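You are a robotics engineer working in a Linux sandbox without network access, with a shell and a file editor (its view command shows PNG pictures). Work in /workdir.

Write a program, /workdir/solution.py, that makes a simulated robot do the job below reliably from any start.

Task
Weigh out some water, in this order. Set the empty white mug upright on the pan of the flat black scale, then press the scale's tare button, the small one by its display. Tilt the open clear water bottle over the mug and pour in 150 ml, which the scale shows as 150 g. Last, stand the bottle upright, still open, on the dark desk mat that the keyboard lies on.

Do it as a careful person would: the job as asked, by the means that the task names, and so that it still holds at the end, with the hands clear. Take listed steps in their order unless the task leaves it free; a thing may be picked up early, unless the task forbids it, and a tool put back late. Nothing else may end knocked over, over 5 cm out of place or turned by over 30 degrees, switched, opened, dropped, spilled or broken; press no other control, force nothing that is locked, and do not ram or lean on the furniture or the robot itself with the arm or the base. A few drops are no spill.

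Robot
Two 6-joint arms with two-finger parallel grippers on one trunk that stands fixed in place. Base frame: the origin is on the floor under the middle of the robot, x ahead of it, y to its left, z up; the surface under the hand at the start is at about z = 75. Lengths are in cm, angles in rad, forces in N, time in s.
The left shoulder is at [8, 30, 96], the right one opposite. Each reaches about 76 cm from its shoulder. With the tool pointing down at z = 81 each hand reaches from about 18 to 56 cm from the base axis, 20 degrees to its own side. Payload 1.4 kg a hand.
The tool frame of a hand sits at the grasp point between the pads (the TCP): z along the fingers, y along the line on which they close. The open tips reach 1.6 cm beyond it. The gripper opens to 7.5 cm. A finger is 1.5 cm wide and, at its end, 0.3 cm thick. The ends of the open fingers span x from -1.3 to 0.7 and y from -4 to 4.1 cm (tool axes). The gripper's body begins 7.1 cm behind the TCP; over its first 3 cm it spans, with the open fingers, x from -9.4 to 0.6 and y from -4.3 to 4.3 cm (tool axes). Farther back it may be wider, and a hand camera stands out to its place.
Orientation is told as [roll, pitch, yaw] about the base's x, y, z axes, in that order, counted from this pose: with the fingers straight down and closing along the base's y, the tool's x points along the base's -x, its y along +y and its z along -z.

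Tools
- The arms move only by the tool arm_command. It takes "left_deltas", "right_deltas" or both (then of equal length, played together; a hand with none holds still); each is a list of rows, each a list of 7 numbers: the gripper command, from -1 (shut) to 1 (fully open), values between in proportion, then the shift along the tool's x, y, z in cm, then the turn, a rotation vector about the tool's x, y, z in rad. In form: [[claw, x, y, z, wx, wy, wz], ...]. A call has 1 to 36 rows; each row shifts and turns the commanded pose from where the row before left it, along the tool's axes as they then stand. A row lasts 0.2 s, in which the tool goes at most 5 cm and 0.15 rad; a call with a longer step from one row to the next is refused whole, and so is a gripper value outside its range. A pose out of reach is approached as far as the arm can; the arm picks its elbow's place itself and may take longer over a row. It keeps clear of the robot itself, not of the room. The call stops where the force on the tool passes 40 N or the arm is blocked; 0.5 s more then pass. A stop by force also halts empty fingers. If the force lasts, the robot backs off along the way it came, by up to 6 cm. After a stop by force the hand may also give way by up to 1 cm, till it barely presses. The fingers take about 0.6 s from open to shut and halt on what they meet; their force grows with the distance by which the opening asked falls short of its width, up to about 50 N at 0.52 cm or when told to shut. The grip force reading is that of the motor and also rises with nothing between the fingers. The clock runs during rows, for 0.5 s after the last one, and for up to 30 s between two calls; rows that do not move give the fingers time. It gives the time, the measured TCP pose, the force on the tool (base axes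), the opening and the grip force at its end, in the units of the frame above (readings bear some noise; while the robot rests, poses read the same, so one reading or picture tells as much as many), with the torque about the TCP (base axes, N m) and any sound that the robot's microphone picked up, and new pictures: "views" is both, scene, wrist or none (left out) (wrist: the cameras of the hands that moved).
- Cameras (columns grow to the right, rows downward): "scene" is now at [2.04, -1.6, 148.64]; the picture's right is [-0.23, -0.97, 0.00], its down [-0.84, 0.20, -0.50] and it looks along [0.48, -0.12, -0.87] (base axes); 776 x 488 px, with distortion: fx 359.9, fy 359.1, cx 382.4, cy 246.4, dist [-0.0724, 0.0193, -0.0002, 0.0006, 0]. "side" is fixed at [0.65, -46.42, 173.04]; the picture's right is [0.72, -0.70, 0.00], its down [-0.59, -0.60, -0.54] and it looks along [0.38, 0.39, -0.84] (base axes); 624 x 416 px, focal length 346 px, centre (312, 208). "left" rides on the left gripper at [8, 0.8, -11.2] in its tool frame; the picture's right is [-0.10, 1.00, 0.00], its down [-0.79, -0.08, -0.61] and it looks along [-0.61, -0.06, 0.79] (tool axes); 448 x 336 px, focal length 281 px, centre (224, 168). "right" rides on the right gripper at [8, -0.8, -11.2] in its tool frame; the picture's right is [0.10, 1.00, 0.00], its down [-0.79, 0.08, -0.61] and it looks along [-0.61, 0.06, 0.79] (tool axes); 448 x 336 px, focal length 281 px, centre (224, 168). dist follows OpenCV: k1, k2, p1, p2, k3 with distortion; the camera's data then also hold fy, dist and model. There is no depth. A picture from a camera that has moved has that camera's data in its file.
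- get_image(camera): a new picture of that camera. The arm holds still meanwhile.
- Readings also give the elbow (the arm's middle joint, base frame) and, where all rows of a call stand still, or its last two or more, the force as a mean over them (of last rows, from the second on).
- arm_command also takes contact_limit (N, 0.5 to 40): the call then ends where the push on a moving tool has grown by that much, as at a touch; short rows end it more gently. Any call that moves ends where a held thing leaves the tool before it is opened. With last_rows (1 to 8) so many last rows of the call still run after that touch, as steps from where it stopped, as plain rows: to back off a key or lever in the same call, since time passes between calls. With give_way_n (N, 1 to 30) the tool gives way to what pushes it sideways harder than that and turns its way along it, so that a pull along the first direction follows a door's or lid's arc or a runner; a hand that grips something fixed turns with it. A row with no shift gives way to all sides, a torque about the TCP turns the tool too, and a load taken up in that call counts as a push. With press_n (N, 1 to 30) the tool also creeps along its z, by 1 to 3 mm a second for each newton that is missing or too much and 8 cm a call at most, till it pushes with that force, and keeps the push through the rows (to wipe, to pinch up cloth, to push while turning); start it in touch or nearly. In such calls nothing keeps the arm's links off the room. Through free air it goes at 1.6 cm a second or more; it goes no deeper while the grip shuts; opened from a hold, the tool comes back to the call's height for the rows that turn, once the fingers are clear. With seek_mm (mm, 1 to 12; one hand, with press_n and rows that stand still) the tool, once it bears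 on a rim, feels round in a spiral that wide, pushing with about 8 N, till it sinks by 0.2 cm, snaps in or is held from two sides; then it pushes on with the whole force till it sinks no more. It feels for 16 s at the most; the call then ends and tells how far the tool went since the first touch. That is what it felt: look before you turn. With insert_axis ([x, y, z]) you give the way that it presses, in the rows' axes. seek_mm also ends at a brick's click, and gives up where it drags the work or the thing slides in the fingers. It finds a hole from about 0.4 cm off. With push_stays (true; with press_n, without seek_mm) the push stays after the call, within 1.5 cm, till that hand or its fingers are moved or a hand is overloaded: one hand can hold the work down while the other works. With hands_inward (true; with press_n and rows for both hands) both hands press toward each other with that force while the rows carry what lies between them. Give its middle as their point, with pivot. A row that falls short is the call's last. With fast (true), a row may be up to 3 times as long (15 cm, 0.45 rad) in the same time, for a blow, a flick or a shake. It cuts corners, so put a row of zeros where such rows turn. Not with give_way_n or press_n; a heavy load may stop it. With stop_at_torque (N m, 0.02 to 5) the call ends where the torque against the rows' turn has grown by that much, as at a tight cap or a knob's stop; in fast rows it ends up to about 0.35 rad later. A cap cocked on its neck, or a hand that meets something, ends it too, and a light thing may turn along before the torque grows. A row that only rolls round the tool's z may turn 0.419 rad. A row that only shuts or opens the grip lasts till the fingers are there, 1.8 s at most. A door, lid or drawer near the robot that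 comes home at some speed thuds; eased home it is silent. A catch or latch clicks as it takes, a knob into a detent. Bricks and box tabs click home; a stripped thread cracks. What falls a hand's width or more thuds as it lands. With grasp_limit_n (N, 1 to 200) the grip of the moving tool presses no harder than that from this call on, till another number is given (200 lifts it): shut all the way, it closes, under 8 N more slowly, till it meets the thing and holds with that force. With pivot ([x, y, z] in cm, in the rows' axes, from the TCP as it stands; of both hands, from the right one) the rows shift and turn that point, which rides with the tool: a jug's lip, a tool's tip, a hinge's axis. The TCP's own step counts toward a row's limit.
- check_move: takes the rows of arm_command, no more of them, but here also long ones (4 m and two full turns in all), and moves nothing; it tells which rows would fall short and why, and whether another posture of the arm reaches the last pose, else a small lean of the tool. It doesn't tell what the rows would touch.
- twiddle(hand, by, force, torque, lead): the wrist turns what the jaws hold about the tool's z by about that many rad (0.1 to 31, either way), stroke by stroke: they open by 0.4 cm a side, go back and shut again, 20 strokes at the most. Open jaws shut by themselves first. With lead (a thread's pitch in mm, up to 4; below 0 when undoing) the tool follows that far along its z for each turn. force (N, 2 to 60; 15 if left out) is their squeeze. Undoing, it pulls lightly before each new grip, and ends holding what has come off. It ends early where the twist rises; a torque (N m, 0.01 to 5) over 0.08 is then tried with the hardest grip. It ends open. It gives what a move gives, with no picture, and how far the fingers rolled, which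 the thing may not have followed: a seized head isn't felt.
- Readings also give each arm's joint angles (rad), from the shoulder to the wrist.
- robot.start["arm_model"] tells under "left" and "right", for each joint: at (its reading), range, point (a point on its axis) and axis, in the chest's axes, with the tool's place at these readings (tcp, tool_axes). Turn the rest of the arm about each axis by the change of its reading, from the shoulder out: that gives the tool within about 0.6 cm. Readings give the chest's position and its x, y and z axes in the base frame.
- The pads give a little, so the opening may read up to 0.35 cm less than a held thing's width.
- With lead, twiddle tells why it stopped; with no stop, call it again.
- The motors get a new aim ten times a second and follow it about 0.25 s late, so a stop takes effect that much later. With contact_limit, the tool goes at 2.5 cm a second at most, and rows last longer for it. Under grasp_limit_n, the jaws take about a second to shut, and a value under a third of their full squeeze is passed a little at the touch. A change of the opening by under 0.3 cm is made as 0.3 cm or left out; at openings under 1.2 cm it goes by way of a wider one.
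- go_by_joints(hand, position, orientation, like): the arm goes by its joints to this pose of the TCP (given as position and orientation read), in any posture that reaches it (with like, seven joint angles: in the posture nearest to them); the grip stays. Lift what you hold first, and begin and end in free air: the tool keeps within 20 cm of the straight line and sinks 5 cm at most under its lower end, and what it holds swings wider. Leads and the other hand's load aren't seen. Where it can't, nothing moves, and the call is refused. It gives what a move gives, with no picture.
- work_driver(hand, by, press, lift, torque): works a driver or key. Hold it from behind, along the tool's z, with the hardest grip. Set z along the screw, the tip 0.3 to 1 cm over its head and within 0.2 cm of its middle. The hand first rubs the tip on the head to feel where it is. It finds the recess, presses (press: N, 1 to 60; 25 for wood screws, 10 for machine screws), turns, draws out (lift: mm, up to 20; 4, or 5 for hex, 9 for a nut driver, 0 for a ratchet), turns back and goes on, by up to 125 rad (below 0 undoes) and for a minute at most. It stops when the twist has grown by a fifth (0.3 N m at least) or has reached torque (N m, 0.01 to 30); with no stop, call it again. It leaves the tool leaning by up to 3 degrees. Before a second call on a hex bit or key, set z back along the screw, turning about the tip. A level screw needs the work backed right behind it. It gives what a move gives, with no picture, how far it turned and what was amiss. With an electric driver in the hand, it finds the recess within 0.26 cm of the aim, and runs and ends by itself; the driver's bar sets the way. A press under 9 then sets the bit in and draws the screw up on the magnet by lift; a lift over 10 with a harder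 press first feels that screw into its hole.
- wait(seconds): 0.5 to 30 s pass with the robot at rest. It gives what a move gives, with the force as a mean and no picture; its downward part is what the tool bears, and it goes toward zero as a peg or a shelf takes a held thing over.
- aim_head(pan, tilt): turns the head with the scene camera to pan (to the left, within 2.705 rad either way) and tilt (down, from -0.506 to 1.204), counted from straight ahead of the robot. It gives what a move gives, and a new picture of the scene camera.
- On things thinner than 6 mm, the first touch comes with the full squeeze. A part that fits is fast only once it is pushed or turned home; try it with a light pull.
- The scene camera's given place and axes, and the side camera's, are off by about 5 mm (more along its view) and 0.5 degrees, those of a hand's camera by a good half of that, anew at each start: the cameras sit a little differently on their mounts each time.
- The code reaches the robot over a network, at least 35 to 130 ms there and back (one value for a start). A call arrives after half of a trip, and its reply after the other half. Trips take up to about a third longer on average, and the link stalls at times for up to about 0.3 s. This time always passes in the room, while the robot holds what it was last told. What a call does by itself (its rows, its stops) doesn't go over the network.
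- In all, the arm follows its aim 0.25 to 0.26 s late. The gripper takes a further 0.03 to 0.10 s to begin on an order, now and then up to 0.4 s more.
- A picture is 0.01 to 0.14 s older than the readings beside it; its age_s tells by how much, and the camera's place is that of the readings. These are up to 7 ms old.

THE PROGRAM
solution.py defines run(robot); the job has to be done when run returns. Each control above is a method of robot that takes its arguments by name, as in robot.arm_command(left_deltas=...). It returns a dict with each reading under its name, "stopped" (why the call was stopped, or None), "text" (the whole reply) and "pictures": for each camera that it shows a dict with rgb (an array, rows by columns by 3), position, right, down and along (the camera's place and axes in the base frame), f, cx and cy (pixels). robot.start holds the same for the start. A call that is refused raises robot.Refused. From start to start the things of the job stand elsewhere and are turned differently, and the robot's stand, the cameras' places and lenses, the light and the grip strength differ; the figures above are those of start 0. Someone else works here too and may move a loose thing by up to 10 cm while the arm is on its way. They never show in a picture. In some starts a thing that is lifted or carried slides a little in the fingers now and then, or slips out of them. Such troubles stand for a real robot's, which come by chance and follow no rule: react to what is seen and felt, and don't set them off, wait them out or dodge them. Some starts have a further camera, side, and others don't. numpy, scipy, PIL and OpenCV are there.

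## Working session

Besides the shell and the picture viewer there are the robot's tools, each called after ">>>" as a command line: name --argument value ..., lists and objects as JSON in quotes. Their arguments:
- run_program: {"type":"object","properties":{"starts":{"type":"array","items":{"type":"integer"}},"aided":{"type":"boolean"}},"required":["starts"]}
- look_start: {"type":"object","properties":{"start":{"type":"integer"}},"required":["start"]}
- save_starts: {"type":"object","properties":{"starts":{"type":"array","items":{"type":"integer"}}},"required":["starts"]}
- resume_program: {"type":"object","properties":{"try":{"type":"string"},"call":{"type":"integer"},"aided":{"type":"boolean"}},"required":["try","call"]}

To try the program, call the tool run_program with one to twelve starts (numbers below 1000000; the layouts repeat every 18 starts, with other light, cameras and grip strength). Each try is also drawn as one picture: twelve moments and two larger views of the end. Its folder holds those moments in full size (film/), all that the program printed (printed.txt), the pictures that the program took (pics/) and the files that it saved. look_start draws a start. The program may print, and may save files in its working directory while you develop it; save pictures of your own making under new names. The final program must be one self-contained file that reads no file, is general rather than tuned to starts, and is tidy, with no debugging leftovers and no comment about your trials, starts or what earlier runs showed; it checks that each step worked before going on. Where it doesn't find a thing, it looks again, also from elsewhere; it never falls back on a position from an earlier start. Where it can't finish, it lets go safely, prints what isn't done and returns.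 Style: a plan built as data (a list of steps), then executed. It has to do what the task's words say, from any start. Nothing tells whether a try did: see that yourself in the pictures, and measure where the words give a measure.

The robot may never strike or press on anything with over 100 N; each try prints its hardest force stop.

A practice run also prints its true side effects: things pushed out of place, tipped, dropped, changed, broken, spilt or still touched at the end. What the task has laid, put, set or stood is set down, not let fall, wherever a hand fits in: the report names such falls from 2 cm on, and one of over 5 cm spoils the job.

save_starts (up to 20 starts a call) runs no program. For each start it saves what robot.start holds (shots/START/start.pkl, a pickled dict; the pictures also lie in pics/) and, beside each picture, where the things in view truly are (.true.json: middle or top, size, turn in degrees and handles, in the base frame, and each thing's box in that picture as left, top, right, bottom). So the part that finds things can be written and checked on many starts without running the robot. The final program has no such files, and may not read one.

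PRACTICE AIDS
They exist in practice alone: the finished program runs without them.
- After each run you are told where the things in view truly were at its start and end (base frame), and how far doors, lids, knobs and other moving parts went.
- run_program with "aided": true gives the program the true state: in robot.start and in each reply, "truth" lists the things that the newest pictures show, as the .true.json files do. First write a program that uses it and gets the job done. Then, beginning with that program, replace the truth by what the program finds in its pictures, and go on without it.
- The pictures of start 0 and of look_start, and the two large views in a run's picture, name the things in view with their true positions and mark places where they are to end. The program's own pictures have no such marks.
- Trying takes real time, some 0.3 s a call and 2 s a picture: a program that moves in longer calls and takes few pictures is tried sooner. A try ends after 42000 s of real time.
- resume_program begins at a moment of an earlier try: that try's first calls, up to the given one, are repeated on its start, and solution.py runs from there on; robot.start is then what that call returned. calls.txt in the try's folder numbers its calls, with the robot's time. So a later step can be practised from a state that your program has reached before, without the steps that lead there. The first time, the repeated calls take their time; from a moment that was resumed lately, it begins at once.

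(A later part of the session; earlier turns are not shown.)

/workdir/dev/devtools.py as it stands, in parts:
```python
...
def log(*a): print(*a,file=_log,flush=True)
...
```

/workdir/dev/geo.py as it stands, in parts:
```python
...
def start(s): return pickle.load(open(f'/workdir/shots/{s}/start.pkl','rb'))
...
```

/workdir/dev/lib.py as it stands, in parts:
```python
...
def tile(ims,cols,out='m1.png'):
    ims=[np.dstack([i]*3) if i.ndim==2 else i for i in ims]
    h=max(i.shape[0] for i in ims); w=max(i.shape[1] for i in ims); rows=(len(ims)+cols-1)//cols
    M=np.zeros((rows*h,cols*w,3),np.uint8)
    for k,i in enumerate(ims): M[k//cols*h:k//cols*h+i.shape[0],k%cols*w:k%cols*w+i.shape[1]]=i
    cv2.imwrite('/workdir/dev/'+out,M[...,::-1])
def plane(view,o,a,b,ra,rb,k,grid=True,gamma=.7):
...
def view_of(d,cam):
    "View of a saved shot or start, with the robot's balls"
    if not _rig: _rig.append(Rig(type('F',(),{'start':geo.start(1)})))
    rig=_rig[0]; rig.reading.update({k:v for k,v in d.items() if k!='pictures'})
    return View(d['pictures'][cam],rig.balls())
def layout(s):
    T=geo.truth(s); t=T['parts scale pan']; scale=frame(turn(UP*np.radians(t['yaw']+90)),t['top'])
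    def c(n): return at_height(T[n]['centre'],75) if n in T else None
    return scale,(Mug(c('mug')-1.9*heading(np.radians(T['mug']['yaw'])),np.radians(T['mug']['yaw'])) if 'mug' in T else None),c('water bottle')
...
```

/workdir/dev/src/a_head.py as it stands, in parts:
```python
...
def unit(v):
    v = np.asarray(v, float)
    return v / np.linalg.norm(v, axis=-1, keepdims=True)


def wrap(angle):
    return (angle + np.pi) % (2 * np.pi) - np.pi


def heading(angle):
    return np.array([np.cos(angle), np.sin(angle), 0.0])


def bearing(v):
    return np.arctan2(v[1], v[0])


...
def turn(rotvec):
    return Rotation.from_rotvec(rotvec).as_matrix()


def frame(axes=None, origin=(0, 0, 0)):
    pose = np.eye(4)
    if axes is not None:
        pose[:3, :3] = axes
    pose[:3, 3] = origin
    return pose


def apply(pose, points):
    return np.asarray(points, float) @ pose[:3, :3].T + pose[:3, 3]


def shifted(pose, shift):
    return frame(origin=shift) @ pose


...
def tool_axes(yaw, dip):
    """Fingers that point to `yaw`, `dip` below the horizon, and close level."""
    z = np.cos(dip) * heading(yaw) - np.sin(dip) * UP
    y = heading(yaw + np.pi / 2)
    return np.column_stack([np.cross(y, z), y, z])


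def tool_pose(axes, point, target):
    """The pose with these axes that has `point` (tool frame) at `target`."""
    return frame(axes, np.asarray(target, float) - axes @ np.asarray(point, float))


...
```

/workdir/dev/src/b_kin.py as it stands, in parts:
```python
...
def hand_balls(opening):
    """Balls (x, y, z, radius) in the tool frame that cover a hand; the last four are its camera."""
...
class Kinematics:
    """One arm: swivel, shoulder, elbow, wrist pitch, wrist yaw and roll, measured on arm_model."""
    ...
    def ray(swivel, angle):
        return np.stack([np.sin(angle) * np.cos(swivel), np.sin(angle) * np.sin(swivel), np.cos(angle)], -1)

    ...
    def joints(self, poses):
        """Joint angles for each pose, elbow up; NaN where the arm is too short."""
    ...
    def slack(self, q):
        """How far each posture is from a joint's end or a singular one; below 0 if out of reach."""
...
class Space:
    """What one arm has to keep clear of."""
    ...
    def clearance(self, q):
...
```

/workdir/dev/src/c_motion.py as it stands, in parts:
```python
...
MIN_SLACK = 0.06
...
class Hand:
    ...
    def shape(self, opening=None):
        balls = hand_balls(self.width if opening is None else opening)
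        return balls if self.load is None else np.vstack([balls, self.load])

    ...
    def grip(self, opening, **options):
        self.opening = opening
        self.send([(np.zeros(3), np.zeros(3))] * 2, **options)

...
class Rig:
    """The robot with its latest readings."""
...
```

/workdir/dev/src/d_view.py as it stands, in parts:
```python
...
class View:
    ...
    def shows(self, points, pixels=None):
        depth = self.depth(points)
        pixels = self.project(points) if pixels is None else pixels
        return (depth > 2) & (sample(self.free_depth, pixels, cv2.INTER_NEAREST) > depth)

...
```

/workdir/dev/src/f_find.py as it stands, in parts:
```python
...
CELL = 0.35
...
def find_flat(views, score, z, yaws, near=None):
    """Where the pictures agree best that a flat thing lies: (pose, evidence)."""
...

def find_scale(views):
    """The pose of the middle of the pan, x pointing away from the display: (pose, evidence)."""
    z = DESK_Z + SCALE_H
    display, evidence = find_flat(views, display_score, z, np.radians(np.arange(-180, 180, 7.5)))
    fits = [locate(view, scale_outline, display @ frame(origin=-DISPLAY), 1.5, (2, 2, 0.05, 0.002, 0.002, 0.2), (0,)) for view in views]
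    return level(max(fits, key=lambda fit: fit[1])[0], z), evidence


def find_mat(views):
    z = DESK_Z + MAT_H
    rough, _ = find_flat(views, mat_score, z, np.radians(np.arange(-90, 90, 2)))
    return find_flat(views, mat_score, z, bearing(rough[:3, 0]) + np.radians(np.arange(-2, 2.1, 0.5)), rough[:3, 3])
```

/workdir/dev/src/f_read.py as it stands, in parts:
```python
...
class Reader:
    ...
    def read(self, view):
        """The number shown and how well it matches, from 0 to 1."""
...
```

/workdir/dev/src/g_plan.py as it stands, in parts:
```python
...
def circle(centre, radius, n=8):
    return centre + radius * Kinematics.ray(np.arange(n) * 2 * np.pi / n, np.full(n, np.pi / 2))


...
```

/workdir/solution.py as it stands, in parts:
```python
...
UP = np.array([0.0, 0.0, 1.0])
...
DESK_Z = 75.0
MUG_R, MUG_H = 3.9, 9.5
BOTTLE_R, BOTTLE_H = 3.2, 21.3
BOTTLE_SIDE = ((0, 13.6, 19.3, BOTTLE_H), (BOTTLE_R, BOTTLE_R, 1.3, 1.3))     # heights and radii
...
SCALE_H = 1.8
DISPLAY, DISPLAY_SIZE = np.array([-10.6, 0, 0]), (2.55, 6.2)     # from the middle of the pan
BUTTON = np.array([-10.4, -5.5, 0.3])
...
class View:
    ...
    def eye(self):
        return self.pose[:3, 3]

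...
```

View /workdir/start0/pics/000_scene.png

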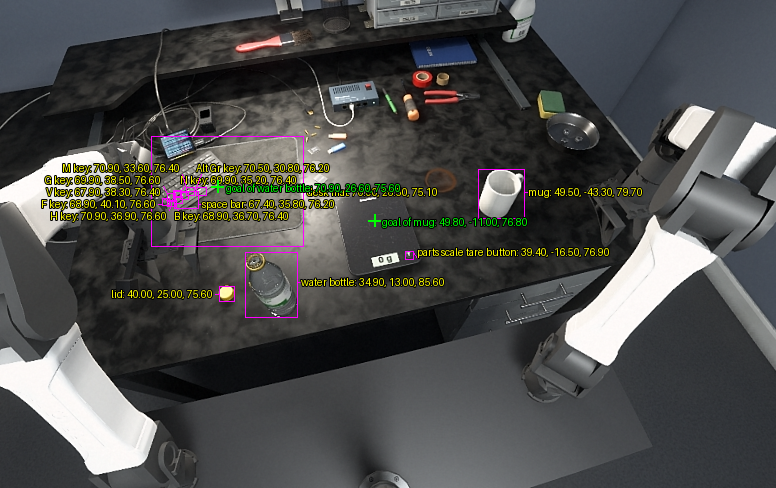

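View /workdir/start0/pics/000_side.png

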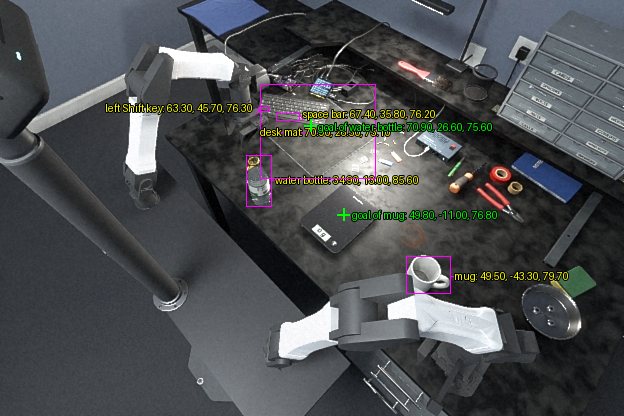

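```bash
cd /workdir/dev; cat t10.py t8.py geo.py; cat > t15.py <<'E'
from lib import *
ims=[]
def mview(views,mat):
    out=[]
    for v in views:
        o=mat[:3,3]; im=plane(v,o,mat[:3,1],mat[:3,0],(-26,26),(-20,20),5,grid=False,gamma=.6)
        A,B=np.meshgrid(np.arange(-26,26,.2),np.arange(-20,20,.2)); P=o+A[...,None]*mat[:3,1]+B[...,None]*mat[:3,0]
        im[~v.shows(P)]//=3
        out.append(im[::-1,::-1])
    return out
for s in (1,2,3,4,5,6,7,8,10,12,15,17):
    st=geo.start(s); views=[view_of(st,c) for c in ('scene','side') if c in st['pictures']]
    mat,e=find_mat(views); print(s,e,mat[:3,3],np.degrees(bearing(mat[:3,0])))
    ims+=mview(views,mat)
tile(ims,5)
E
python3 t15.py
```

```text
from lib import *
for s in range(int(sys.argv[1]),int(sys.argv[2])):
    st=geo.start(s); scale,mug,bot=layout(s); V=[view_of(st,c) for c in('scene','side')]; out=f'{s:2d} '; tt=[]
    mat=scale@frame(turn(UP*np.radians(-3)),(21.1,37.5,-1.5))
    for name,fn,T in(('scale',find_scale,scale),('mat',find_mat,mat)):
        out+=' ||'+name
        for vs in(V,V[:1]):
            t0=time.process_time(); f,ev=fn(vs); tt.append(time.process_time()-t0); d,r=difference(T,f)
            out+=f' |{np.linalg.norm(d):5.1f} {np.degrees(r[2]):4.0f} {ev:.2f}'
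    print(out,np.array(tt[::2]),flush=True)
from lib import *
for s in range(int(sys.argv[1]),int(sys.argv[2])):
    st=geo.start(s); scale,mug,bot=layout(s); V=[view_of(st,c) for c in('scene','side')]; out=f'{s:2d} '; tt=[]
    for vs in(V,V[:1]):
        t=mug.foot;o=mug_score
        t0=time.process_time(); f,ev=find_standing(vs,o); tt.append(time.process_time()-t0)
        oth=find_standing(vs,lambda v,F:o(v,F)*(np.linalg.norm(F-t,axis=1)>5))[1]
        out+=f' |{np.linalg.norm(f-t):5.1f} {ev:.2f} ({oth:.2f})'
        out+='%4d'%np.degrees(wrap(find_handle(vs,[locate(v,mug_shadow,frame(None,f),1.5,(2,2,.05,.002,.002,.002),(0,))[0] for v in vs])-mug.handle))
    for vs in(V,V[:1]):
        t0=time.process_time(); f,ev=find_scale(vs); tt.append(time.process_time()-t0); d,r=difference(scale,f)
        out+=f' |{np.linalg.norm(d):5.1f} {np.degrees(r[2]):4.0f} {ev:.2f}'
    print(out,np.array(tt[::2]),flush=True)
import pickle, numpy as np, cv2
from scipy.spatial.transform import Rotation as Rot
R0=np.diag([-1.,1,-1])
def pose(r,h):
    T=np.eye(4); T[:3,:3]=Rot.from_euler('xyz',r[h+'_orientation']).as_matrix()@R0; T[:3,3]=r[h+'_position']; return T
def proj(p,X):
    X=np.asarray(X,float); d=X-p['position']; x=d@p['right']/(d@p['along']); y=d@p['down']/(d@p['along'])
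    if 'dist' in p:
        k1,k2,p1,p2,k3=p['dist']; r2=x*x+y*y; g=1+k1*r2+k2*r2*r2
        x,y=x*g+2*p1*x*y+p2*(r2+2*x*x), y*g+p1*(r2+2*y*y)+2*p2*x*y
    return np.stack([p['f']*x+p['cx'],p.get('fy',p['f'])*y+p['cy']],-1)
def start(s): return pickle.load(open(f'/workdir/shots/{s}/start.pkl','rb'))
import json, glob
def truth(s):
    th={}
    for f in glob.glob(f'/workdir/shots/{s}/pics/*.true.json'):
        for t in json.load(open(f))['things']: th[t['name']]=t
    return th
def bench(s):
    t=truth(s)['parts scale pan']; a=np.radians(t['yaw']+90); B=np.eye(4); B[:3,:3]=Rot.from_euler('z',a).as_matrix(); B[:2,3]=t['top'][:2]; return B
def ortho(p,B,z,x0,x1,y0,y1,k):
    xs=x1-(np.arange(int((x1-x0)*k))+.5)/k; ys=y1-(np.arange(int((y1-y0)*k))+.5)/k
    X,Y=np.meshgrid(xs,ys,indexing='ij'); P=np.stack([X,Y,np.full_like(X,z)],-1)@B[:3,:3].T+B[:3,3]
    u=proj(p,P).astype(np.float32); return cv2.remap(p['rgb'],u[...,0],u[...,1],cv2.INTER_CUBIC)
1 1.3072803020477295 [66.08 37.68 75.3 ] -2.5
2 1.4005829095840454 [65.71 37.   75.3 ] -2.5
3 1.6197298765182495 [76.48 36.53 75.3 ] -4.0
4 1.1059291362762451 [72.33 32.26 75.3 ] -3.5
5 1.44732666015625 [71.57 36.53 75.3 ] -3.5
6 1.1475069522857666 [76.13 26.38 75.3 ] -3.5
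7 1.5720469951629639 [71.21 26.38 75.3 ] -3.5
8 1.3358559608459473 [66.26 35.85 75.3 ] -3.5
10 0.7952020764350891 [27.25 73.38 75.3 ] 43.50000000000001
12 1.3349193334579468 [75.48 32.38 75.3 ] -2.5
15 1.4834630489349365 [75.83 27.11 75.3 ] -2.5
17 1.4827407598495483 [70.14 31.01 75.3 ] -3.0000000000000004
```

View /workdir/dev/m1.png

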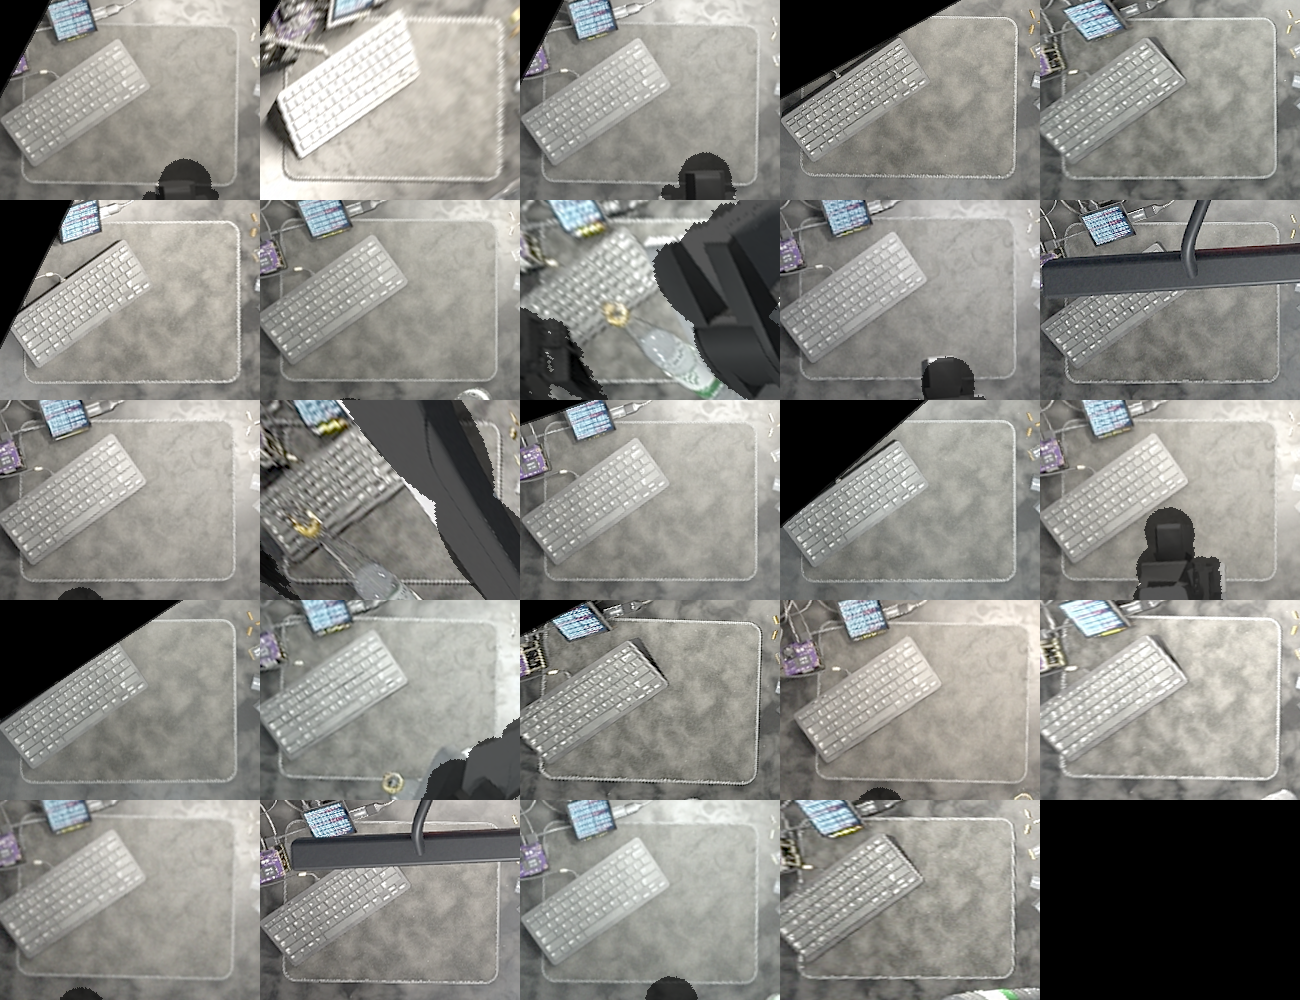

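```bash
cd /workdir/dev; python3 - <<'E'
import re
p='src/f_find.py'; s=open(p).read()
s=s.replace('''def find_scale(views):
    """The pose of the middle of the pan, x pointing away from the display: (pose, evidence)."""
    z = DESK_Z + SCALE_H
    display, evidence = find_flat(views, display_score, z, np.radians(np.arange(-180, 180, 7.5)))
''','''def find_scale(views, near=None):
    """The pose of the middle of the pan, x pointing away from the display: (pose, evidence)."""
    z = DESK_Z + SCALE_H
    display, evidence = find_flat(views, display_score, z, np.radians(np.arange(-180, 180, 7.5)), near)
''')
s+='''

def find_spots(views, mat):
    """Places on the mat that show plain, and how far each is from the mat's edge or anything on it."""
    ticks = [np.arange(-size / 2, size / 2, CELL) for size in MAT_SIZE]
    points = apply(mat, np.stack(np.meshgrid(*ticks, [0], indexing="ij"), -1)[:, :, 0])
    plain, busy = np.zeros((2, *points.shape[:2]))
    for view in views:
        light = np.log(view.at("grey", points) + 10)
        detail = cv2.blur(abs(light - cv2.GaussianBlur(light, (0, 0), 2)), (7, 7))
        seen = ndimage.binary_erosion(view.shows(points), iterations=5, border_value=1)
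        rough = detail > np.clip(2.2 * np.percentile(detail, 20), 0.018, 0.04)
        plain, busy = plain + (seen & ~rough), busy + (seen & rough)
    room = ndimage.distance_transform_edt(np.pad(plain > busy, 1))[1:-1, 1:-1] * CELL
    points, room = points[::6, ::6], room[::6, ::6]
    return points[room > BOTTLE_R + 1], room[room > BOTTLE_R + 1]
'''
open(p,'w').write(s)
E
cat > t15.py <<'E'
from lib import *
ims=[]
for s in range(int(sys.argv[1]),int(sys.argv[2])):
    st=geo.start(s); V=[view_of(st,c) for c in ('scene','side') if c in st['pictures']]
    scale,_,_=layout(s); mat=scale@frame(turn(UP*np.radians(-3)),(21.1,37.5,-1.5))
    for views in (V,V[:1]):
        v=views[0]; o=mat[:3,3]; im=plane(v,o,mat[:3,1],mat[:3,0],(-26,26),(-20,20),4,grid=False,gamma=.6)
        P,R=find_spots(views,mat)
        for p,r in zip(apply(np.linalg.inv(mat),P),R): cv2.circle(im,(int((p[1]+26)*4),int((p[0]+20)*4)),2,(255,0,0) if r<6 else (0,255,0),-1)
        ims.append(im[::-1,::-1])
tile(ims,6)
E
python3 t15.py 0 18
```

```text
(no output)
```

View /workdir/dev/m1.png

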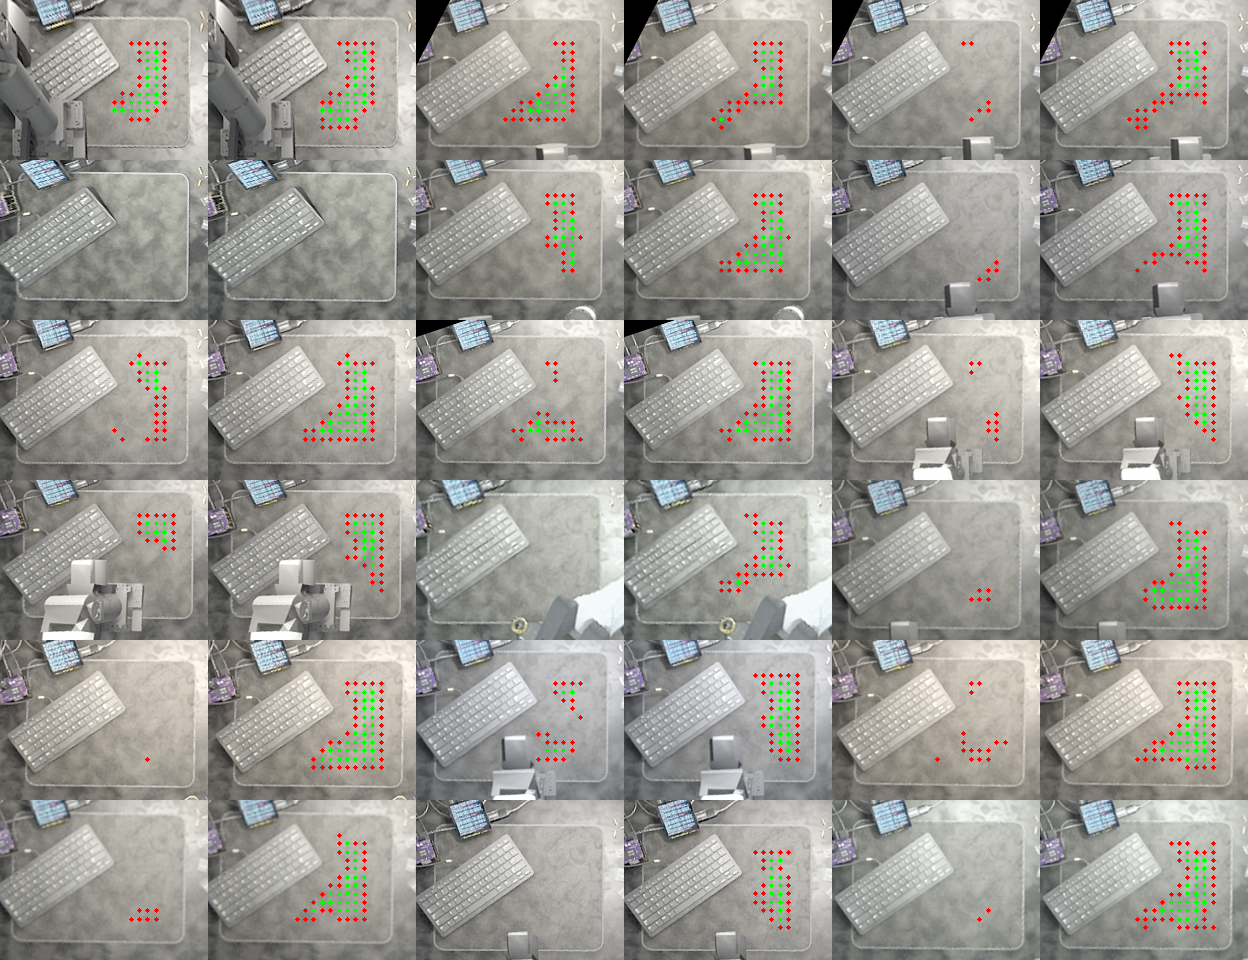

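```bash
cd /workdir/dev; python3 - <<'E'
p='src/f_find.py'; s=open(p).read()
s=s.replace('''        rough = detail > np.clip(2.2 * np.percentile(detail, 20), 0.018, 0.04)
''','''        calm, lively = np.percentile(detail[seen], (20, 85)) if seen.any() else (0, 0)
        rough = detail > max(1.9 * calm, 0.62 * calm + 0.38 * lively)
''')
s=s.replace("np.pad(plain > busy, 1)","np.pad(ndimage.median_filter(plain > busy, 7), 1)")
open(p,'w').write(s)
E
python3 t15.py 0 18
```

```text
(no output)
```

View /workdir/dev/m1.png

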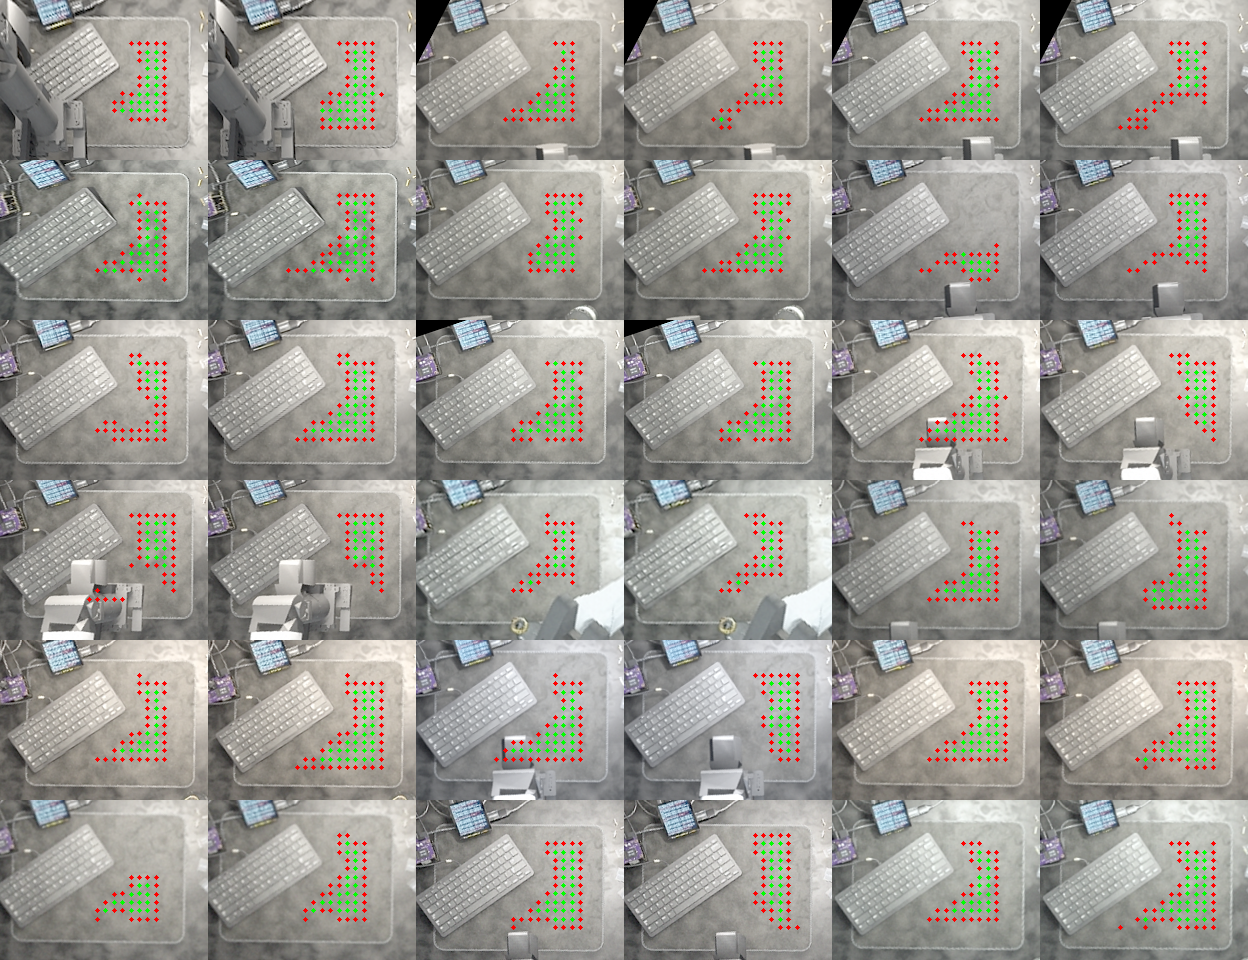

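```bash
cd /workdir/dev; cat > src/g_plan.py <<'E'


# ---------------------------------------------------------------- choosing poses

CLUTTER_Z = DESK_Z + 1.8                    # top of the flat things that lie about
PINCH = np.array([-1.2, 0, -0.85])          # the point of the fingers that meets the mug's rim
TIP = np.array([-0.3, 0, 1.6])
PINCH_OPENING = 4.2
LIFT = 3.4
TILTS = np.radians([0, 12, 24, 36, 48, 56, 64, 72, 80, 88, 96, 102])
SAFE_TILT = TILTS[4]                        # no water runs yet
FIELD_OF_VIEW = np.array([0.67, 0.53])      # half angles of a hand's camera


def merit(space, poses, roomy=3.0):
    """Ease of each row of poses: 1 or more if it is roomy, below 0 if it is not to be tried."""
    poses = np.asarray(poses)
    q = space.arm.joints(poses).reshape(len(poses), -1, 6)
    value = (space.arm.slack(q.reshape(-1, 6)).reshape(q.shape[:2]).min(1) - MIN_SLACK) / 0.2
    for k in np.array_split(np.flatnonzero(value > 0), 1 + (value > 0).sum() * q.shape[1] // 200):
        if len(k):
            gap = space.clearance(q[k].reshape(-1, 6)).reshape(len(k), -1).min(1)
            value[k] = np.minimum(value[k], (gap - 0.15 * roomy) / (0.85 * roomy))
    return np.minimum(value, 1 + 0.1 * (value - 1))


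def best_of(options, merits, costs=0.0):
    """The option that is easiest for its cost: (merit, option)."""
    k = int(np.argmax(np.where(merits > 0, merits - np.asarray(costs), -9)))
    return merits[k], options[k]


def sight_gap(eye, points, balls):
    """By how much the lines of sight from `eye` to the points miss all of the balls."""
    lines, centres = np.asarray(points, float) - eye, balls[:, :3] - eye
    along = np.clip(lines @ centres.T / (lines * lines).sum(-1)[..., None], 0, 1)
    return (np.linalg.norm(along[..., None] * lines[..., None, :] - centres, axis=-1) - balls[:, 3]).min(-1)


def in_sight(hand, poses, targets, opening):
    """For each pose of the hand: 1 if its camera sees all targets well past the fingers, below 0 if not."""
    cameras = np.asarray(poses) @ hand.camera
    seen = (targets - cameras[:, None, :3, 3]) @ cameras[:, :3, :3]
    border = (FIELD_OF_VIEW - abs(np.arctan2(seen[..., :2], seen[..., 2:]))).min((1, 2))
    past = sight_gap(hand.camera[:3, 3], apply(hand.camera, seen), hand_balls(opening)[:-4]).min(1) / 15
    return np.minimum(np.minimum(border, past) / 0.12, 1)


def circle(centre, radius, n=8):
    return centre + radius * Kinematics.ray(np.arange(n) * 2 * np.pi / n, np.full(n, np.pi / 2))


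def display_corners(scale):
    return apply(scale, DISPLAY + np.array([(1, 1, 0), (1, -1, 0), (-1, -1, 0), (-1, 1, 0)]) * (*DISPLAY_SIZE, 0) / 2)


def bottle_columns(foot):
    return [(foot, BOTTLE_R, foot[2] + 15), (foot, 2.6, foot[2] + 17.5), (foot, 1.8, foot[2] + BOTTLE_H)]


def balls_in(pose, balls):
    """Balls of the base frame as the tool at `pose` sees them."""
    return np.column_stack([apply(np.linalg.inv(pose), balls[:, :3]), balls[:, 3]])


@dataclass
class Mug:
    foot: np.ndarray
    handle: float

    @property
    def rim(self):
        return self.foot + MUG_H * UP

    @property
    def columns(self):
        return [(self.foot, MUG_R, self.rim[2]), (self.foot + 5.7 * heading(self.handle), 2.0, self.rim[2] - 0.5)]

    @property
    def balls(self):
        return np.array([[*(self.foot + h * UP), MUG_R] for h in (3.9, 7.0)]
                        + [[*(self.foot + 5.7 * heading(self.handle) + 5.5 * UP), 2.6]])


@dataclass
class MugGrip:
    """A pinch of the mug's wall from above, `side` round from its handle."""
    side: float
    facing: float
    dip: float

    def pose(self, mug, above=0.0):
        where = mug.handle + self.side
        rim = mug.rim + (MUG_R - 0.25) * heading(where)
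        return tool_pose(tool_axes(where + self.facing, self.dip), PINCH, rim + above * UP)


def plan_mug_goal(space, grip, mug, scale):
    """How the mug is to stand on the pan, best with its handle away from the display: (merit, goal)."""
    spins = np.radians(np.arange(-120, 121, 15))
    goals = [Mug(scale[:3, 3], mug.handle + spin) for spin in spins]
    aside = bearing(scale[:3, 0]) - 0.7
    merits = merit(space, [[grip.pose(goal, h) for h in (0, 6)] for goal in goals])
    costs = 0.08 * abs(spins) + 0.3 * np.maximum(abs(wrap(mug.handle + spins - aside)) - 0.8, 0)
    return best_of(goals, np.where(merits > 0, np.maximum(merits - costs, 0.01), -1))


def plan_pinch(space, mug, scale):
    """The best pinch for this arm to take the mug to the pan with: (merit, grip)."""
    grips = [MugGrip(*g) for g in itertools.product(np.radians(np.arange(60, 301, 15)), (-np.pi / 2, np.pi / 2),
                                                    np.radians([70, 82, 58]))]
    picks = merit(space, [[g.pose(mug, h) for h in (0, 7)] for g in grips])
    puts = [plan_mug_goal(space, g, mug, scale)[0] if pick > 0 else -1 for g, pick in zip(grips, picks)]
    costs = [0.6 * abs(g.dip - np.radians(70)) + 0.15 * max(0, 1.6 - abs(wrap(g.side))) for g in grips]
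    return best_of(grips, np.minimum(picks, puts), costs)


def plan_press(hand, space, scale, tried):
    """The best axes, unlike those tried, for shut fingers on the button with the display in sight: (merit, axes)."""
    options = [tool_axes(*o) for o in itertools.product(np.radians(np.arange(-180, 180, 10)), np.radians([86, 78, 70, 60]))]
    poses = np.array([[tool_pose(axes, TIP, apply(scale, BUTTON) + h * UP) for h in (0, 2, 5)] for axes in options])
    sight = np.minimum(*(in_sight(hand, poses[:, k], display_corners(scale), 0) for k in (1, 2)))
    steep = unit((poses[:, 2] @ hand.camera)[:, :3, 3] - apply(scale, DISPLAY))[:, 2]
    alike = [max([0] + [axes[:, 1] @ other[:, 1] - 0.6 for other in tried]) for axes in options]
    costs = 0.5 * (1 - sight) + 2 * np.maximum(0.85 - steep, 0) + 3 * np.array(alike)
    return best_of(options, merit(space, poses, 4), costs)


@dataclass
class BottleGrip:
    """A grip round the bottle, `height` above its foot, with the fingers `dip` below the horizon.

    With no roll, the hand's camera is below the fingers."""
    dip: float
    height: float
    roll: float = 0.0

    def axes(self, yaw):
        return tool_axes(yaw, self.dip) @ turn(self.roll * UP)

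    def point(self, height):
        """The point of the bottle's axis at this height, in the tool frame."""
        return self.axes(0)[2] * (height - self.height) - 0.3 * UP

    def pose(self, foot, yaw):
        return tool_pose(self.axes(yaw), self.point(0), foot)

    @cached_property
    def balls(self):
        heights = (3.2, 5.5, 8, 10.5, 13, 15, 16.7, 18.3, 20)
        return np.array([[*self.point(h), np.interp(h, *BOTTLE_SIDE) + 0.25 * (h > 4)] for h in heights])

    @cached_property
    def shape(self):
        return np.vstack([hand_balls(2 * BOTTLE_R), self.balls])


BOTTLE_GRIPS = [BottleGrip(np.radians(dip), height, roll)
                for dip, height, roll in ((21, 8.8, 0), (15, 10.2, 0), (28, 8.4, 0), (28, 9.0, np.pi), (38, 9.0, np.pi))]


@dataclass
class Approach:
    """The way of the open hand to a grip on the bottle, rising by `slope` as it backs off."""
    grip: BottleGrip
    yaw: float
    slope: float

    def pose(self, foot, back=0.0):
        return shifted(self.grip.pose(foot, self.yaw), back * (self.slope * UP - heading(self.yaw)))


def plan_approach(space, grip, foot, facing, step=5):
    """The best approach to a bottle that stands at `foot`: (merit, approach)."""
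    options = [Approach(grip, yaw, slope) for yaw in np.radians(np.arange(-180, 180, step)) for slope in (0.15, 0.5, 1.0)]
    poses = [[o.pose(foot, back) for back in (0, 2.5, 5, 8)] + [o.pose(foot + LIFT * UP)] for o in options]
    return best_of(options, merit(space, poses, 2.5), [0.12 * abs(wrap(o.yaw - facing)) + 0.25 * o.slope for o in options])


def plan_stand(space, grip, spots, rooms, here):
    """The best of the free spots on the mat for the bottle: (merit, (spot, approach))."""
    costs = 0.25 * np.maximum(7.5 - rooms, 0) + 0.015 * np.linalg.norm(spots - here[:3, 3], axis=1)
    order = np.argsort(costs)[:40]
    plans = [plan_approach(space, grip, spots[k], bearing(here[:3, 2]), 10) for k in order]
    return best_of([(spots[k], plan[1]) for k, plan in zip(order, plans)], np.array([plan[0] for plan in plans]), costs[order])


def mouth_track(grip, twist):
    """How far the mouth stays back from the middle of the mug's rim, and above it, at each of TILTS."""
    track = []
    for tilt in TILTS:
        back = np.interp(np.degrees(tilt), (0, 48, 64), (13, 1.5, 0.8))
        axes = turn((0, tilt, 0)) @ grip.axes(twist)
        centres, radii = (grip.shape[:, :3] - grip.point(BOTTLE_H)) @ axes.T - (back, 0, 0), grip.shape[:, 3]
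        side = np.maximum(np.linalg.norm(centres[:, :2], axis=1) - MUG_R, 0)
        reach = radii + (2.6 if tilt <= SAFE_TILT else 1.2)
        over_mug = (np.sqrt(np.maximum(reach ** 2 - side ** 2, 0)) - centres[:, 2])[side < reach]
        over_pan = radii + 2.0 - MUG_H - centres[:, 2]
        track.append((back, max(*over_mug, *over_pan)))
    return np.array(track)


@dataclass
class Pour:
    """The bottle tips towards `toward`; upright, the fingers point `twist` round from there."""
    grip: BottleGrip
    toward: float
    twist: float
    track: np.ndarray

    def mouth(self, rim, tilt):
        back, above = (np.interp(tilt, TILTS, values) for values in self.track.T)
        return rim - back * heading(self.toward) + above * UP

    def pose(self, rim, tilt):
        axes = turn(tilt * heading(self.toward + np.pi / 2)) @ self.grip.axes(self.toward + self.twist)
        return tool_pose(axes, self.grip.point(BOTTLE_H), self.mouth(rim, tilt))


def plan_pour(arm, grip, mug, scale):
    """The best way to tip the bottle, with its mouth low and from beside the display: (merit, pour)."""
    tracks = {twist: mouth_track(grip, twist) for twist in np.radians([35, 45, 60, 75, 90, -35, -45, -60, -75, -90])}
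    options = [Pour(grip, toward, *item) for toward in np.radians(np.arange(-180, 180, 7.5)) for item in tracks.items()]
    poses = [[o.pose(mug.rim, tilt) for tilt in TILTS] for o in options]
    merits = np.minimum(merit(Space(arm, grip.shape, mug.columns, floor=CLUTTER_Z), poses, 1.2),
                        merit(Space(arm, grip.shape, floor=DESK_Z), poses))
    sideways = np.array([np.cos(o.toward - bearing(scale[:3, 0])) for o in options])
    costs = 0.7 * np.maximum(sideways + 0.2, 0) + [0.12 * o.track[7:10, 1].mean() for o in options]
    return best_of(options, merits, costs)


def plan_watch(hand, columns, scale, mug, pour, pourer):
    """Poses, the best first, from which the free hand sees the display and the bottle's mouth over the mug."""
    rng, n = np.random.default_rng(1), 20000
    display, mouth = apply(scale, DISPLAY), pour.mouth(mug.rim, 1.2)
    targets = np.array([*display_corners(scale), mug.rim, mouth - 1.5 * heading(pour.toward), mouth])
    away, elevation = rng.uniform(20, 32, n), rng.uniform(*np.radians([53, 75]), n)
    eyes = display + away[:, None] * Kinematics.ray(rng.uniform(-np.pi, np.pi, n), np.pi / 2 - elevation)
    along = unit(unit(targets[2:6] - eyes[:, None]).mean(1) + rng.normal(0, 0.2, (n, 3)))
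    right = unit(np.cross(UP, along))
    right = unit(right + np.tan(rng.uniform(-1.2, 1.2, (n, 1))) * np.cross(along, right))
    cameras = np.tile(np.eye(4), (n, 1, 1))
    cameras[:, :3, :3], cameras[:, :3, 3] = np.stack([right, np.cross(along, right), along], -1), eyes
    poses = cameras @ np.linalg.inv(hand.camera)
    sight = in_sight(hand, poses, targets, 7.5)
    keep = (sight > 0.25) & (hand.arm.slack(hand.arm.joints(poses)) > 0.12)
    if not keep.any():
        return []
    poses, eyes, sight = poses[keep], eyes[keep], sight[keep]

    tipped = [pour.pose(mug.rim, tilt) for tilt in np.radians([0, 25, 50, 70, 90])]
    centres, radii = pourer.arm.balls(pourer.arm.joints(tipped), pour.grip.shape)
    space = Space(hand.arm, hand_balls(7.5), columns, (centres.reshape(1, -1, 3), np.tile(radii, len(tipped))), CLUTTER_Z)
    ease = merit(space, poses[:, None], 4.5)
    blocks = np.column_stack([centres[2:, :-5].reshape(-1, 3), np.tile(radii[:-5] - 0.6, 3)])
    gaps = np.array([min(sight_gap(eye, targets, blocks).min(), sight_gap(eye, targets[:4], mug.balls).min()) for eye in eyes])
    score = np.minimum.reduce([sight, ease, gaps / 1.5]) - 0.04 * np.linalg.norm(eyes - display, axis=1)
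    return [poses[k] for k in np.argsort(-score) if ease[k] > 0.25 and gaps[k] > 0]
E
cat > t16.py <<'E'
from lib import *
for s in map(int,sys.argv[1:]):
    st=geo.start(s); rig=Rig(type('F',(),{'start':st})); L,R=rig.hands['left'],rig.hands['right']; scale,mug,bot=layout(s)
    t0=time.process_time()
    out=f'{s:2d} '
    for h in (R,L):
        sp=Space(h.arm,hand_balls(4.2),bottle_columns(bot),floor=CLUTTER_Z); v,g=plan_pinch(sp,mug,scale); out+=f' {h.name[0]} pinch {v:.2f}'
        if h is R: goal=plan_mug_goal(sp,g,mug,scale)[1]; out+=f' side {np.degrees(g.side):.0f} dip {np.degrees(g.dip):.0f} handle {np.degrees(mug.handle):.0f}->{np.degrees(wrap(goal.handle-bearing(scale[:3,0]))):.0f}'
    for h in (R,L):
        v,A=plan_press(h,Space(h.arm,hand_balls(0),bottle_columns(bot)+goal.columns,floor=70),scale,[])
        P=tool_pose(A,TIP,apply(scale,BUTTON)+2*UP)
        out+=f' | press {v:.2f} yaw {np.degrees(bearing(A[:,2])):.0f} dip {np.degrees(np.arcsin(-A[2,2])):.0f} sight {in_sight(h,[P],display_corners(scale),0)[0]:.2f}'
    print(out,round(time.process_time()-t0,1)); t0=time.process_time()
    for g in BOTTLE_GRIPS:
        v,p=plan_pour(L.arm,g,goal,scale); v2,ap=plan_approach(Space(L.arm,hand_balls(7.5),goal.columns),g,bot,p.toward+p.twist)
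        W=plan_watch(R,goal.columns,scale,goal,p,L) if v>0 else []
        e=(W[0]@R.camera)[:3,3]-apply(scale,DISPLAY) if W else None
        print(f'     pour {v:.2f} tow {np.degrees(p.toward):.0f} tw {np.degrees(p.twist):.0f}',p.track[[4,6,7,8,9],1],f'pick {v2:.2f} yaw {np.degrees(ap.yaw):.0f} sl {ap.slope} watch {len(W)}',e,round(time.process_time()-t0,1))
        if min(v,v2)>.7: break
E
(python3 t16.py 0 1 2 3 4 5 6 7 8 > /tmp/a.txt &  python3 t16.py 9 10 11 12 13 14 15 16 17 > /tmp/b.txt; wait) 2>&1; cat /tmp/a.txt /tmp/b.txt
```

```text
 0  r pinch 1.08 side 120 dip 70 handle -69->-24 l pinch -5.30 | press 0.90 yaw -10 dip 60 sight 1.00 | press 0.97 yaw -20 dip 60 sight 0.80 0.2
     pour 1.00 tow -112 tw 45 [10.29  6.07  4.97  4.12  3.45] pick 1.01 yaw -70 sl 0.15 watch 70 [ -7.74 -13.21  25.24] 1.7
 1  r pinch 1.08 side 165 dip 70 handle -47->-47 l pinch -5.30 | press 0.56 yaw -20 dip 70 sight 1.00 | press 0.28 yaw -160 dip 86 sight 0.83 0.2
     pour 1.00 tow -120 tw 45 [10.29  6.07  4.97  4.12  3.45] pick 1.01 yaw -65 sl 0.15 watch 103 [  0.27 -18.97  25.29] 1.3
 2  r pinch 1.08 side 210 dip 70 handle -82->-82 l pinch -5.30 | press 0.51 yaw -10 dip 70 sight 0.89 | press 0.28 yaw -160 dip 86 sight 0.83 0.2
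     pour 1.00 tow -128 tw 45 [10.29  6.07  4.97  4.12  3.45] pick 1.01 yaw -70 sl 0.15 watch 148 [-10.52 -12.38  25.5 ] 1.2
 3  r pinch 1.04 side 225 dip 58 handle -120->-75 l pinch -5.30 | press 0.90 yaw -10 dip 60 sight 1.00 | press 0.84 yaw 0 dip 60 sight 1.00 0.2
     pour 1.00 tow -112 tw 45 [10.29  6.07  4.97  4.12  3.45] pick 1.01 yaw -45 sl 0.15 watch 61 [ -7.74 -13.21  25.24] 1.6
 4  r pinch 0.99 side 225 dip 70 handle 158->-82 l pinch -5.30 | press 0.90 yaw -10 dip 60 sight 1.00 | press 0.84 yaw 0 dip 60 sight 0.99 0.2
     pour 1.00 tow -105 tw 35 [10.29  6.07  4.97  4.12  3.45] pick 1.01 yaw -70 sl 0.15 watch 57 [ -7.74 -13.21  25.24] 1.5
 5  r pinch 0.99 side 270 dip 70 handle 57->-3 l pinch -5.30 | press 0.90 yaw -10 dip 60 sight 1.00 | press 0.84 yaw 0 dip 60 sight 0.99 0.2
     pour 1.00 tow -105 tw 35 [10.29  6.07  4.97  4.12  3.45] pick 1.01 yaw -60 sl 0.15 watch 56 [ -7.74 -13.21  25.24] 1.3
 6  r pinch 1.08 side 255 dip 70 handle -4->-4 l pinch -5.30 | press 0.90 yaw -10 dip 60 sight 1.00 | press 0.48 yaw -40 dip 60 sight -0.32 0.1
     pour 1.00 tow -112 tw 45 [10.29  6.07  4.97  4.12  3.45] pick 1.01 yaw -70 sl 0.15 watch 67 [ -7.74 -13.21  25.24] 1.3
 7  r pinch 1.08 side 150 dip 70 handle -32->-32 l pinch -5.30 | press 0.90 yaw -10 dip 60 sight 1.00 | press 0.97 yaw -20 dip 60 sight 0.77 0.2
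     pour 1.00 tow -105 tw 45 [10.29  6.07  4.97  4.12  3.45] pick 1.00 yaw -65 sl 0.15 watch 44 [ -7.74 -13.21  25.24] 1.6
 8  r pinch 1.08 side 120 dip 70 handle 0->0 l pinch -5.30 | press 0.51 yaw -10 dip 70 sight 0.88 | press 0.28 yaw -160 dip 86 sight 0.82 0.2
     pour 1.00 tow -105 tw 45 [10.29  6.07  4.97  4.12  3.45] pick 0.94 yaw -80 sl 0.15 watch 40 [ -7.74 -13.21  25.24] 1.5
 9  r pinch 1.07 side 210 dip 70 handle -142->-82 l pinch -5.30 | press 0.51 yaw -10 dip 70 sight 0.88 | press 0.28 yaw -160 dip 86 sight 0.83 0.2
     pour 1.00 tow -112 tw 45 [10.29  6.07  4.97  4.12  3.45] pick 1.01 yaw -45 sl 0.15 watch 59 [  0.27 -18.97  25.29] 1.7
10  r pinch -5.30 side 60 dip 70 handle 123->-42 l pinch 1.05 | press 0.95 yaw 30 dip 60 sight 0.94 | press 0.82 yaw 50 dip 60 sight 0.92 0.1
     pour 1.00 tow -68 tw 45 [10.29  6.07  4.97  4.12  3.45] pick -4.58 yaw -180 sl 0.15 watch 49 [ -2.81 -15.18  21.11] 1.0
     pour 1.00 tow -68 tw 45 [10.29  6.07  4.97  4.12  3.45] pick -4.91 yaw -180 sl 0.15 watch 39 [ -2.81 -15.18  21.11] 2.2
     pour 1.00 tow -82 tw 35 [10.29  6.07  4.97  4.12  3.73] pick -4.19 yaw -180 sl 0.15 watch 82 [ -2.81 -15.18  21.11] 3.2
     pour 1.00 tow -90 tw 35 [10.29  6.07  4.97  4.12  3.45] pick 0.84 yaw -15 sl 0.15 watch 102 [ -3.1  -13.6   20.47] 4.6
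11  r pinch 1.08 side 120 dip 70 handle 25->-5 l pinch -5.30 | press 0.90 yaw -10 dip 60 sight 0.98 | press 0.97 yaw -20 dip 60 sight 0.77 0.2
     pour 1.00 tow -128 tw 35 [10.29  6.07  4.97  4.12  3.45] pick 1.00 yaw -75 sl 0.15 watch 171 [-10.52 -12.38  25.5 ] 1.5
12  r pinch 1.09 side 225 dip 58 handle -103->-73 l pinch -5.30 | press 0.90 yaw -10 dip 60 sight 1.00 | press 0.84 yaw 0 dip 60 sight 0.99 0.1
     pour 1.00 tow -112 tw 45 [10.29  6.07  4.97  4.12  3.45] pick 1.01 yaw -70 sl 0.15 watch 64 [  0.27 -18.97  25.29] 1.2
13  r pinch 1.08 side 165 dip 70 handle 1->1 l pinch -5.30 | press 0.51 yaw -10 dip 70 sight 0.89 | press 0.28 yaw -160 dip 86 sight 0.83 0.2
     pour 1.00 tow -105 tw 45 [10.29  6.07  4.97  4.12  3.45] pick 0.95 yaw -75 sl 0.15 watch 42 [ -7.74 -13.21  25.24] 1.4
14  r pinch 1.02 side 270 dip 58 handle 55->10 l pinch -5.30 | press 0.90 yaw -10 dip 60 sight 1.00 | press 0.84 yaw 0 dip 60 sight 0.99 0.2
     pour 1.00 tow -105 tw 45 [10.29  6.07  4.97  4.12  3.45] pick 1.01 yaw -60 sl 0.15 watch 47 [ -2.92 -16.71  22.54] 1.4
15  r pinch 1.00 side 255 dip 70 handle 58->-2 l pinch -5.30 | press 0.90 yaw -10 dip 60 sight 0.99 | press 0.48 yaw -40 dip 60 sight -0.35 0.2
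     pour 1.00 tow -112 tw 45 [10.29  6.07  4.97  4.12  3.45] pick 1.01 yaw -70 sl 0.15 watch 64 [  0.27 -18.97  25.29] 1.5
16  r pinch 0.97 side 225 dip 58 handle -166->-76 l pinch -5.30 | press 0.90 yaw -10 dip 60 sight 1.00 | press 0.84 yaw 0 dip 60 sight 0.99 0.1
     pour 1.00 tow -105 tw 45 [10.29  6.07  4.97  4.12  3.45] pick 1.01 yaw -60 sl 0.15 watch 46 [ -2.92 -16.71  22.54] 1.1
17  r pinch 1.08 side 255 dip 70 handle 17->2 l pinch -5.30 | press 0.90 yaw -10 dip 60 sight 1.00 | press 0.84 yaw 0 dip 60 sight 0.99 0.2
     pour 1.00 tow -128 tw 45 [10.29  6.07  4.97  4.12  3.45] pick 1.01 yaw -80 sl 0.15 watch 169 [-10.52 -12.38  25.5 ] 1.3
```

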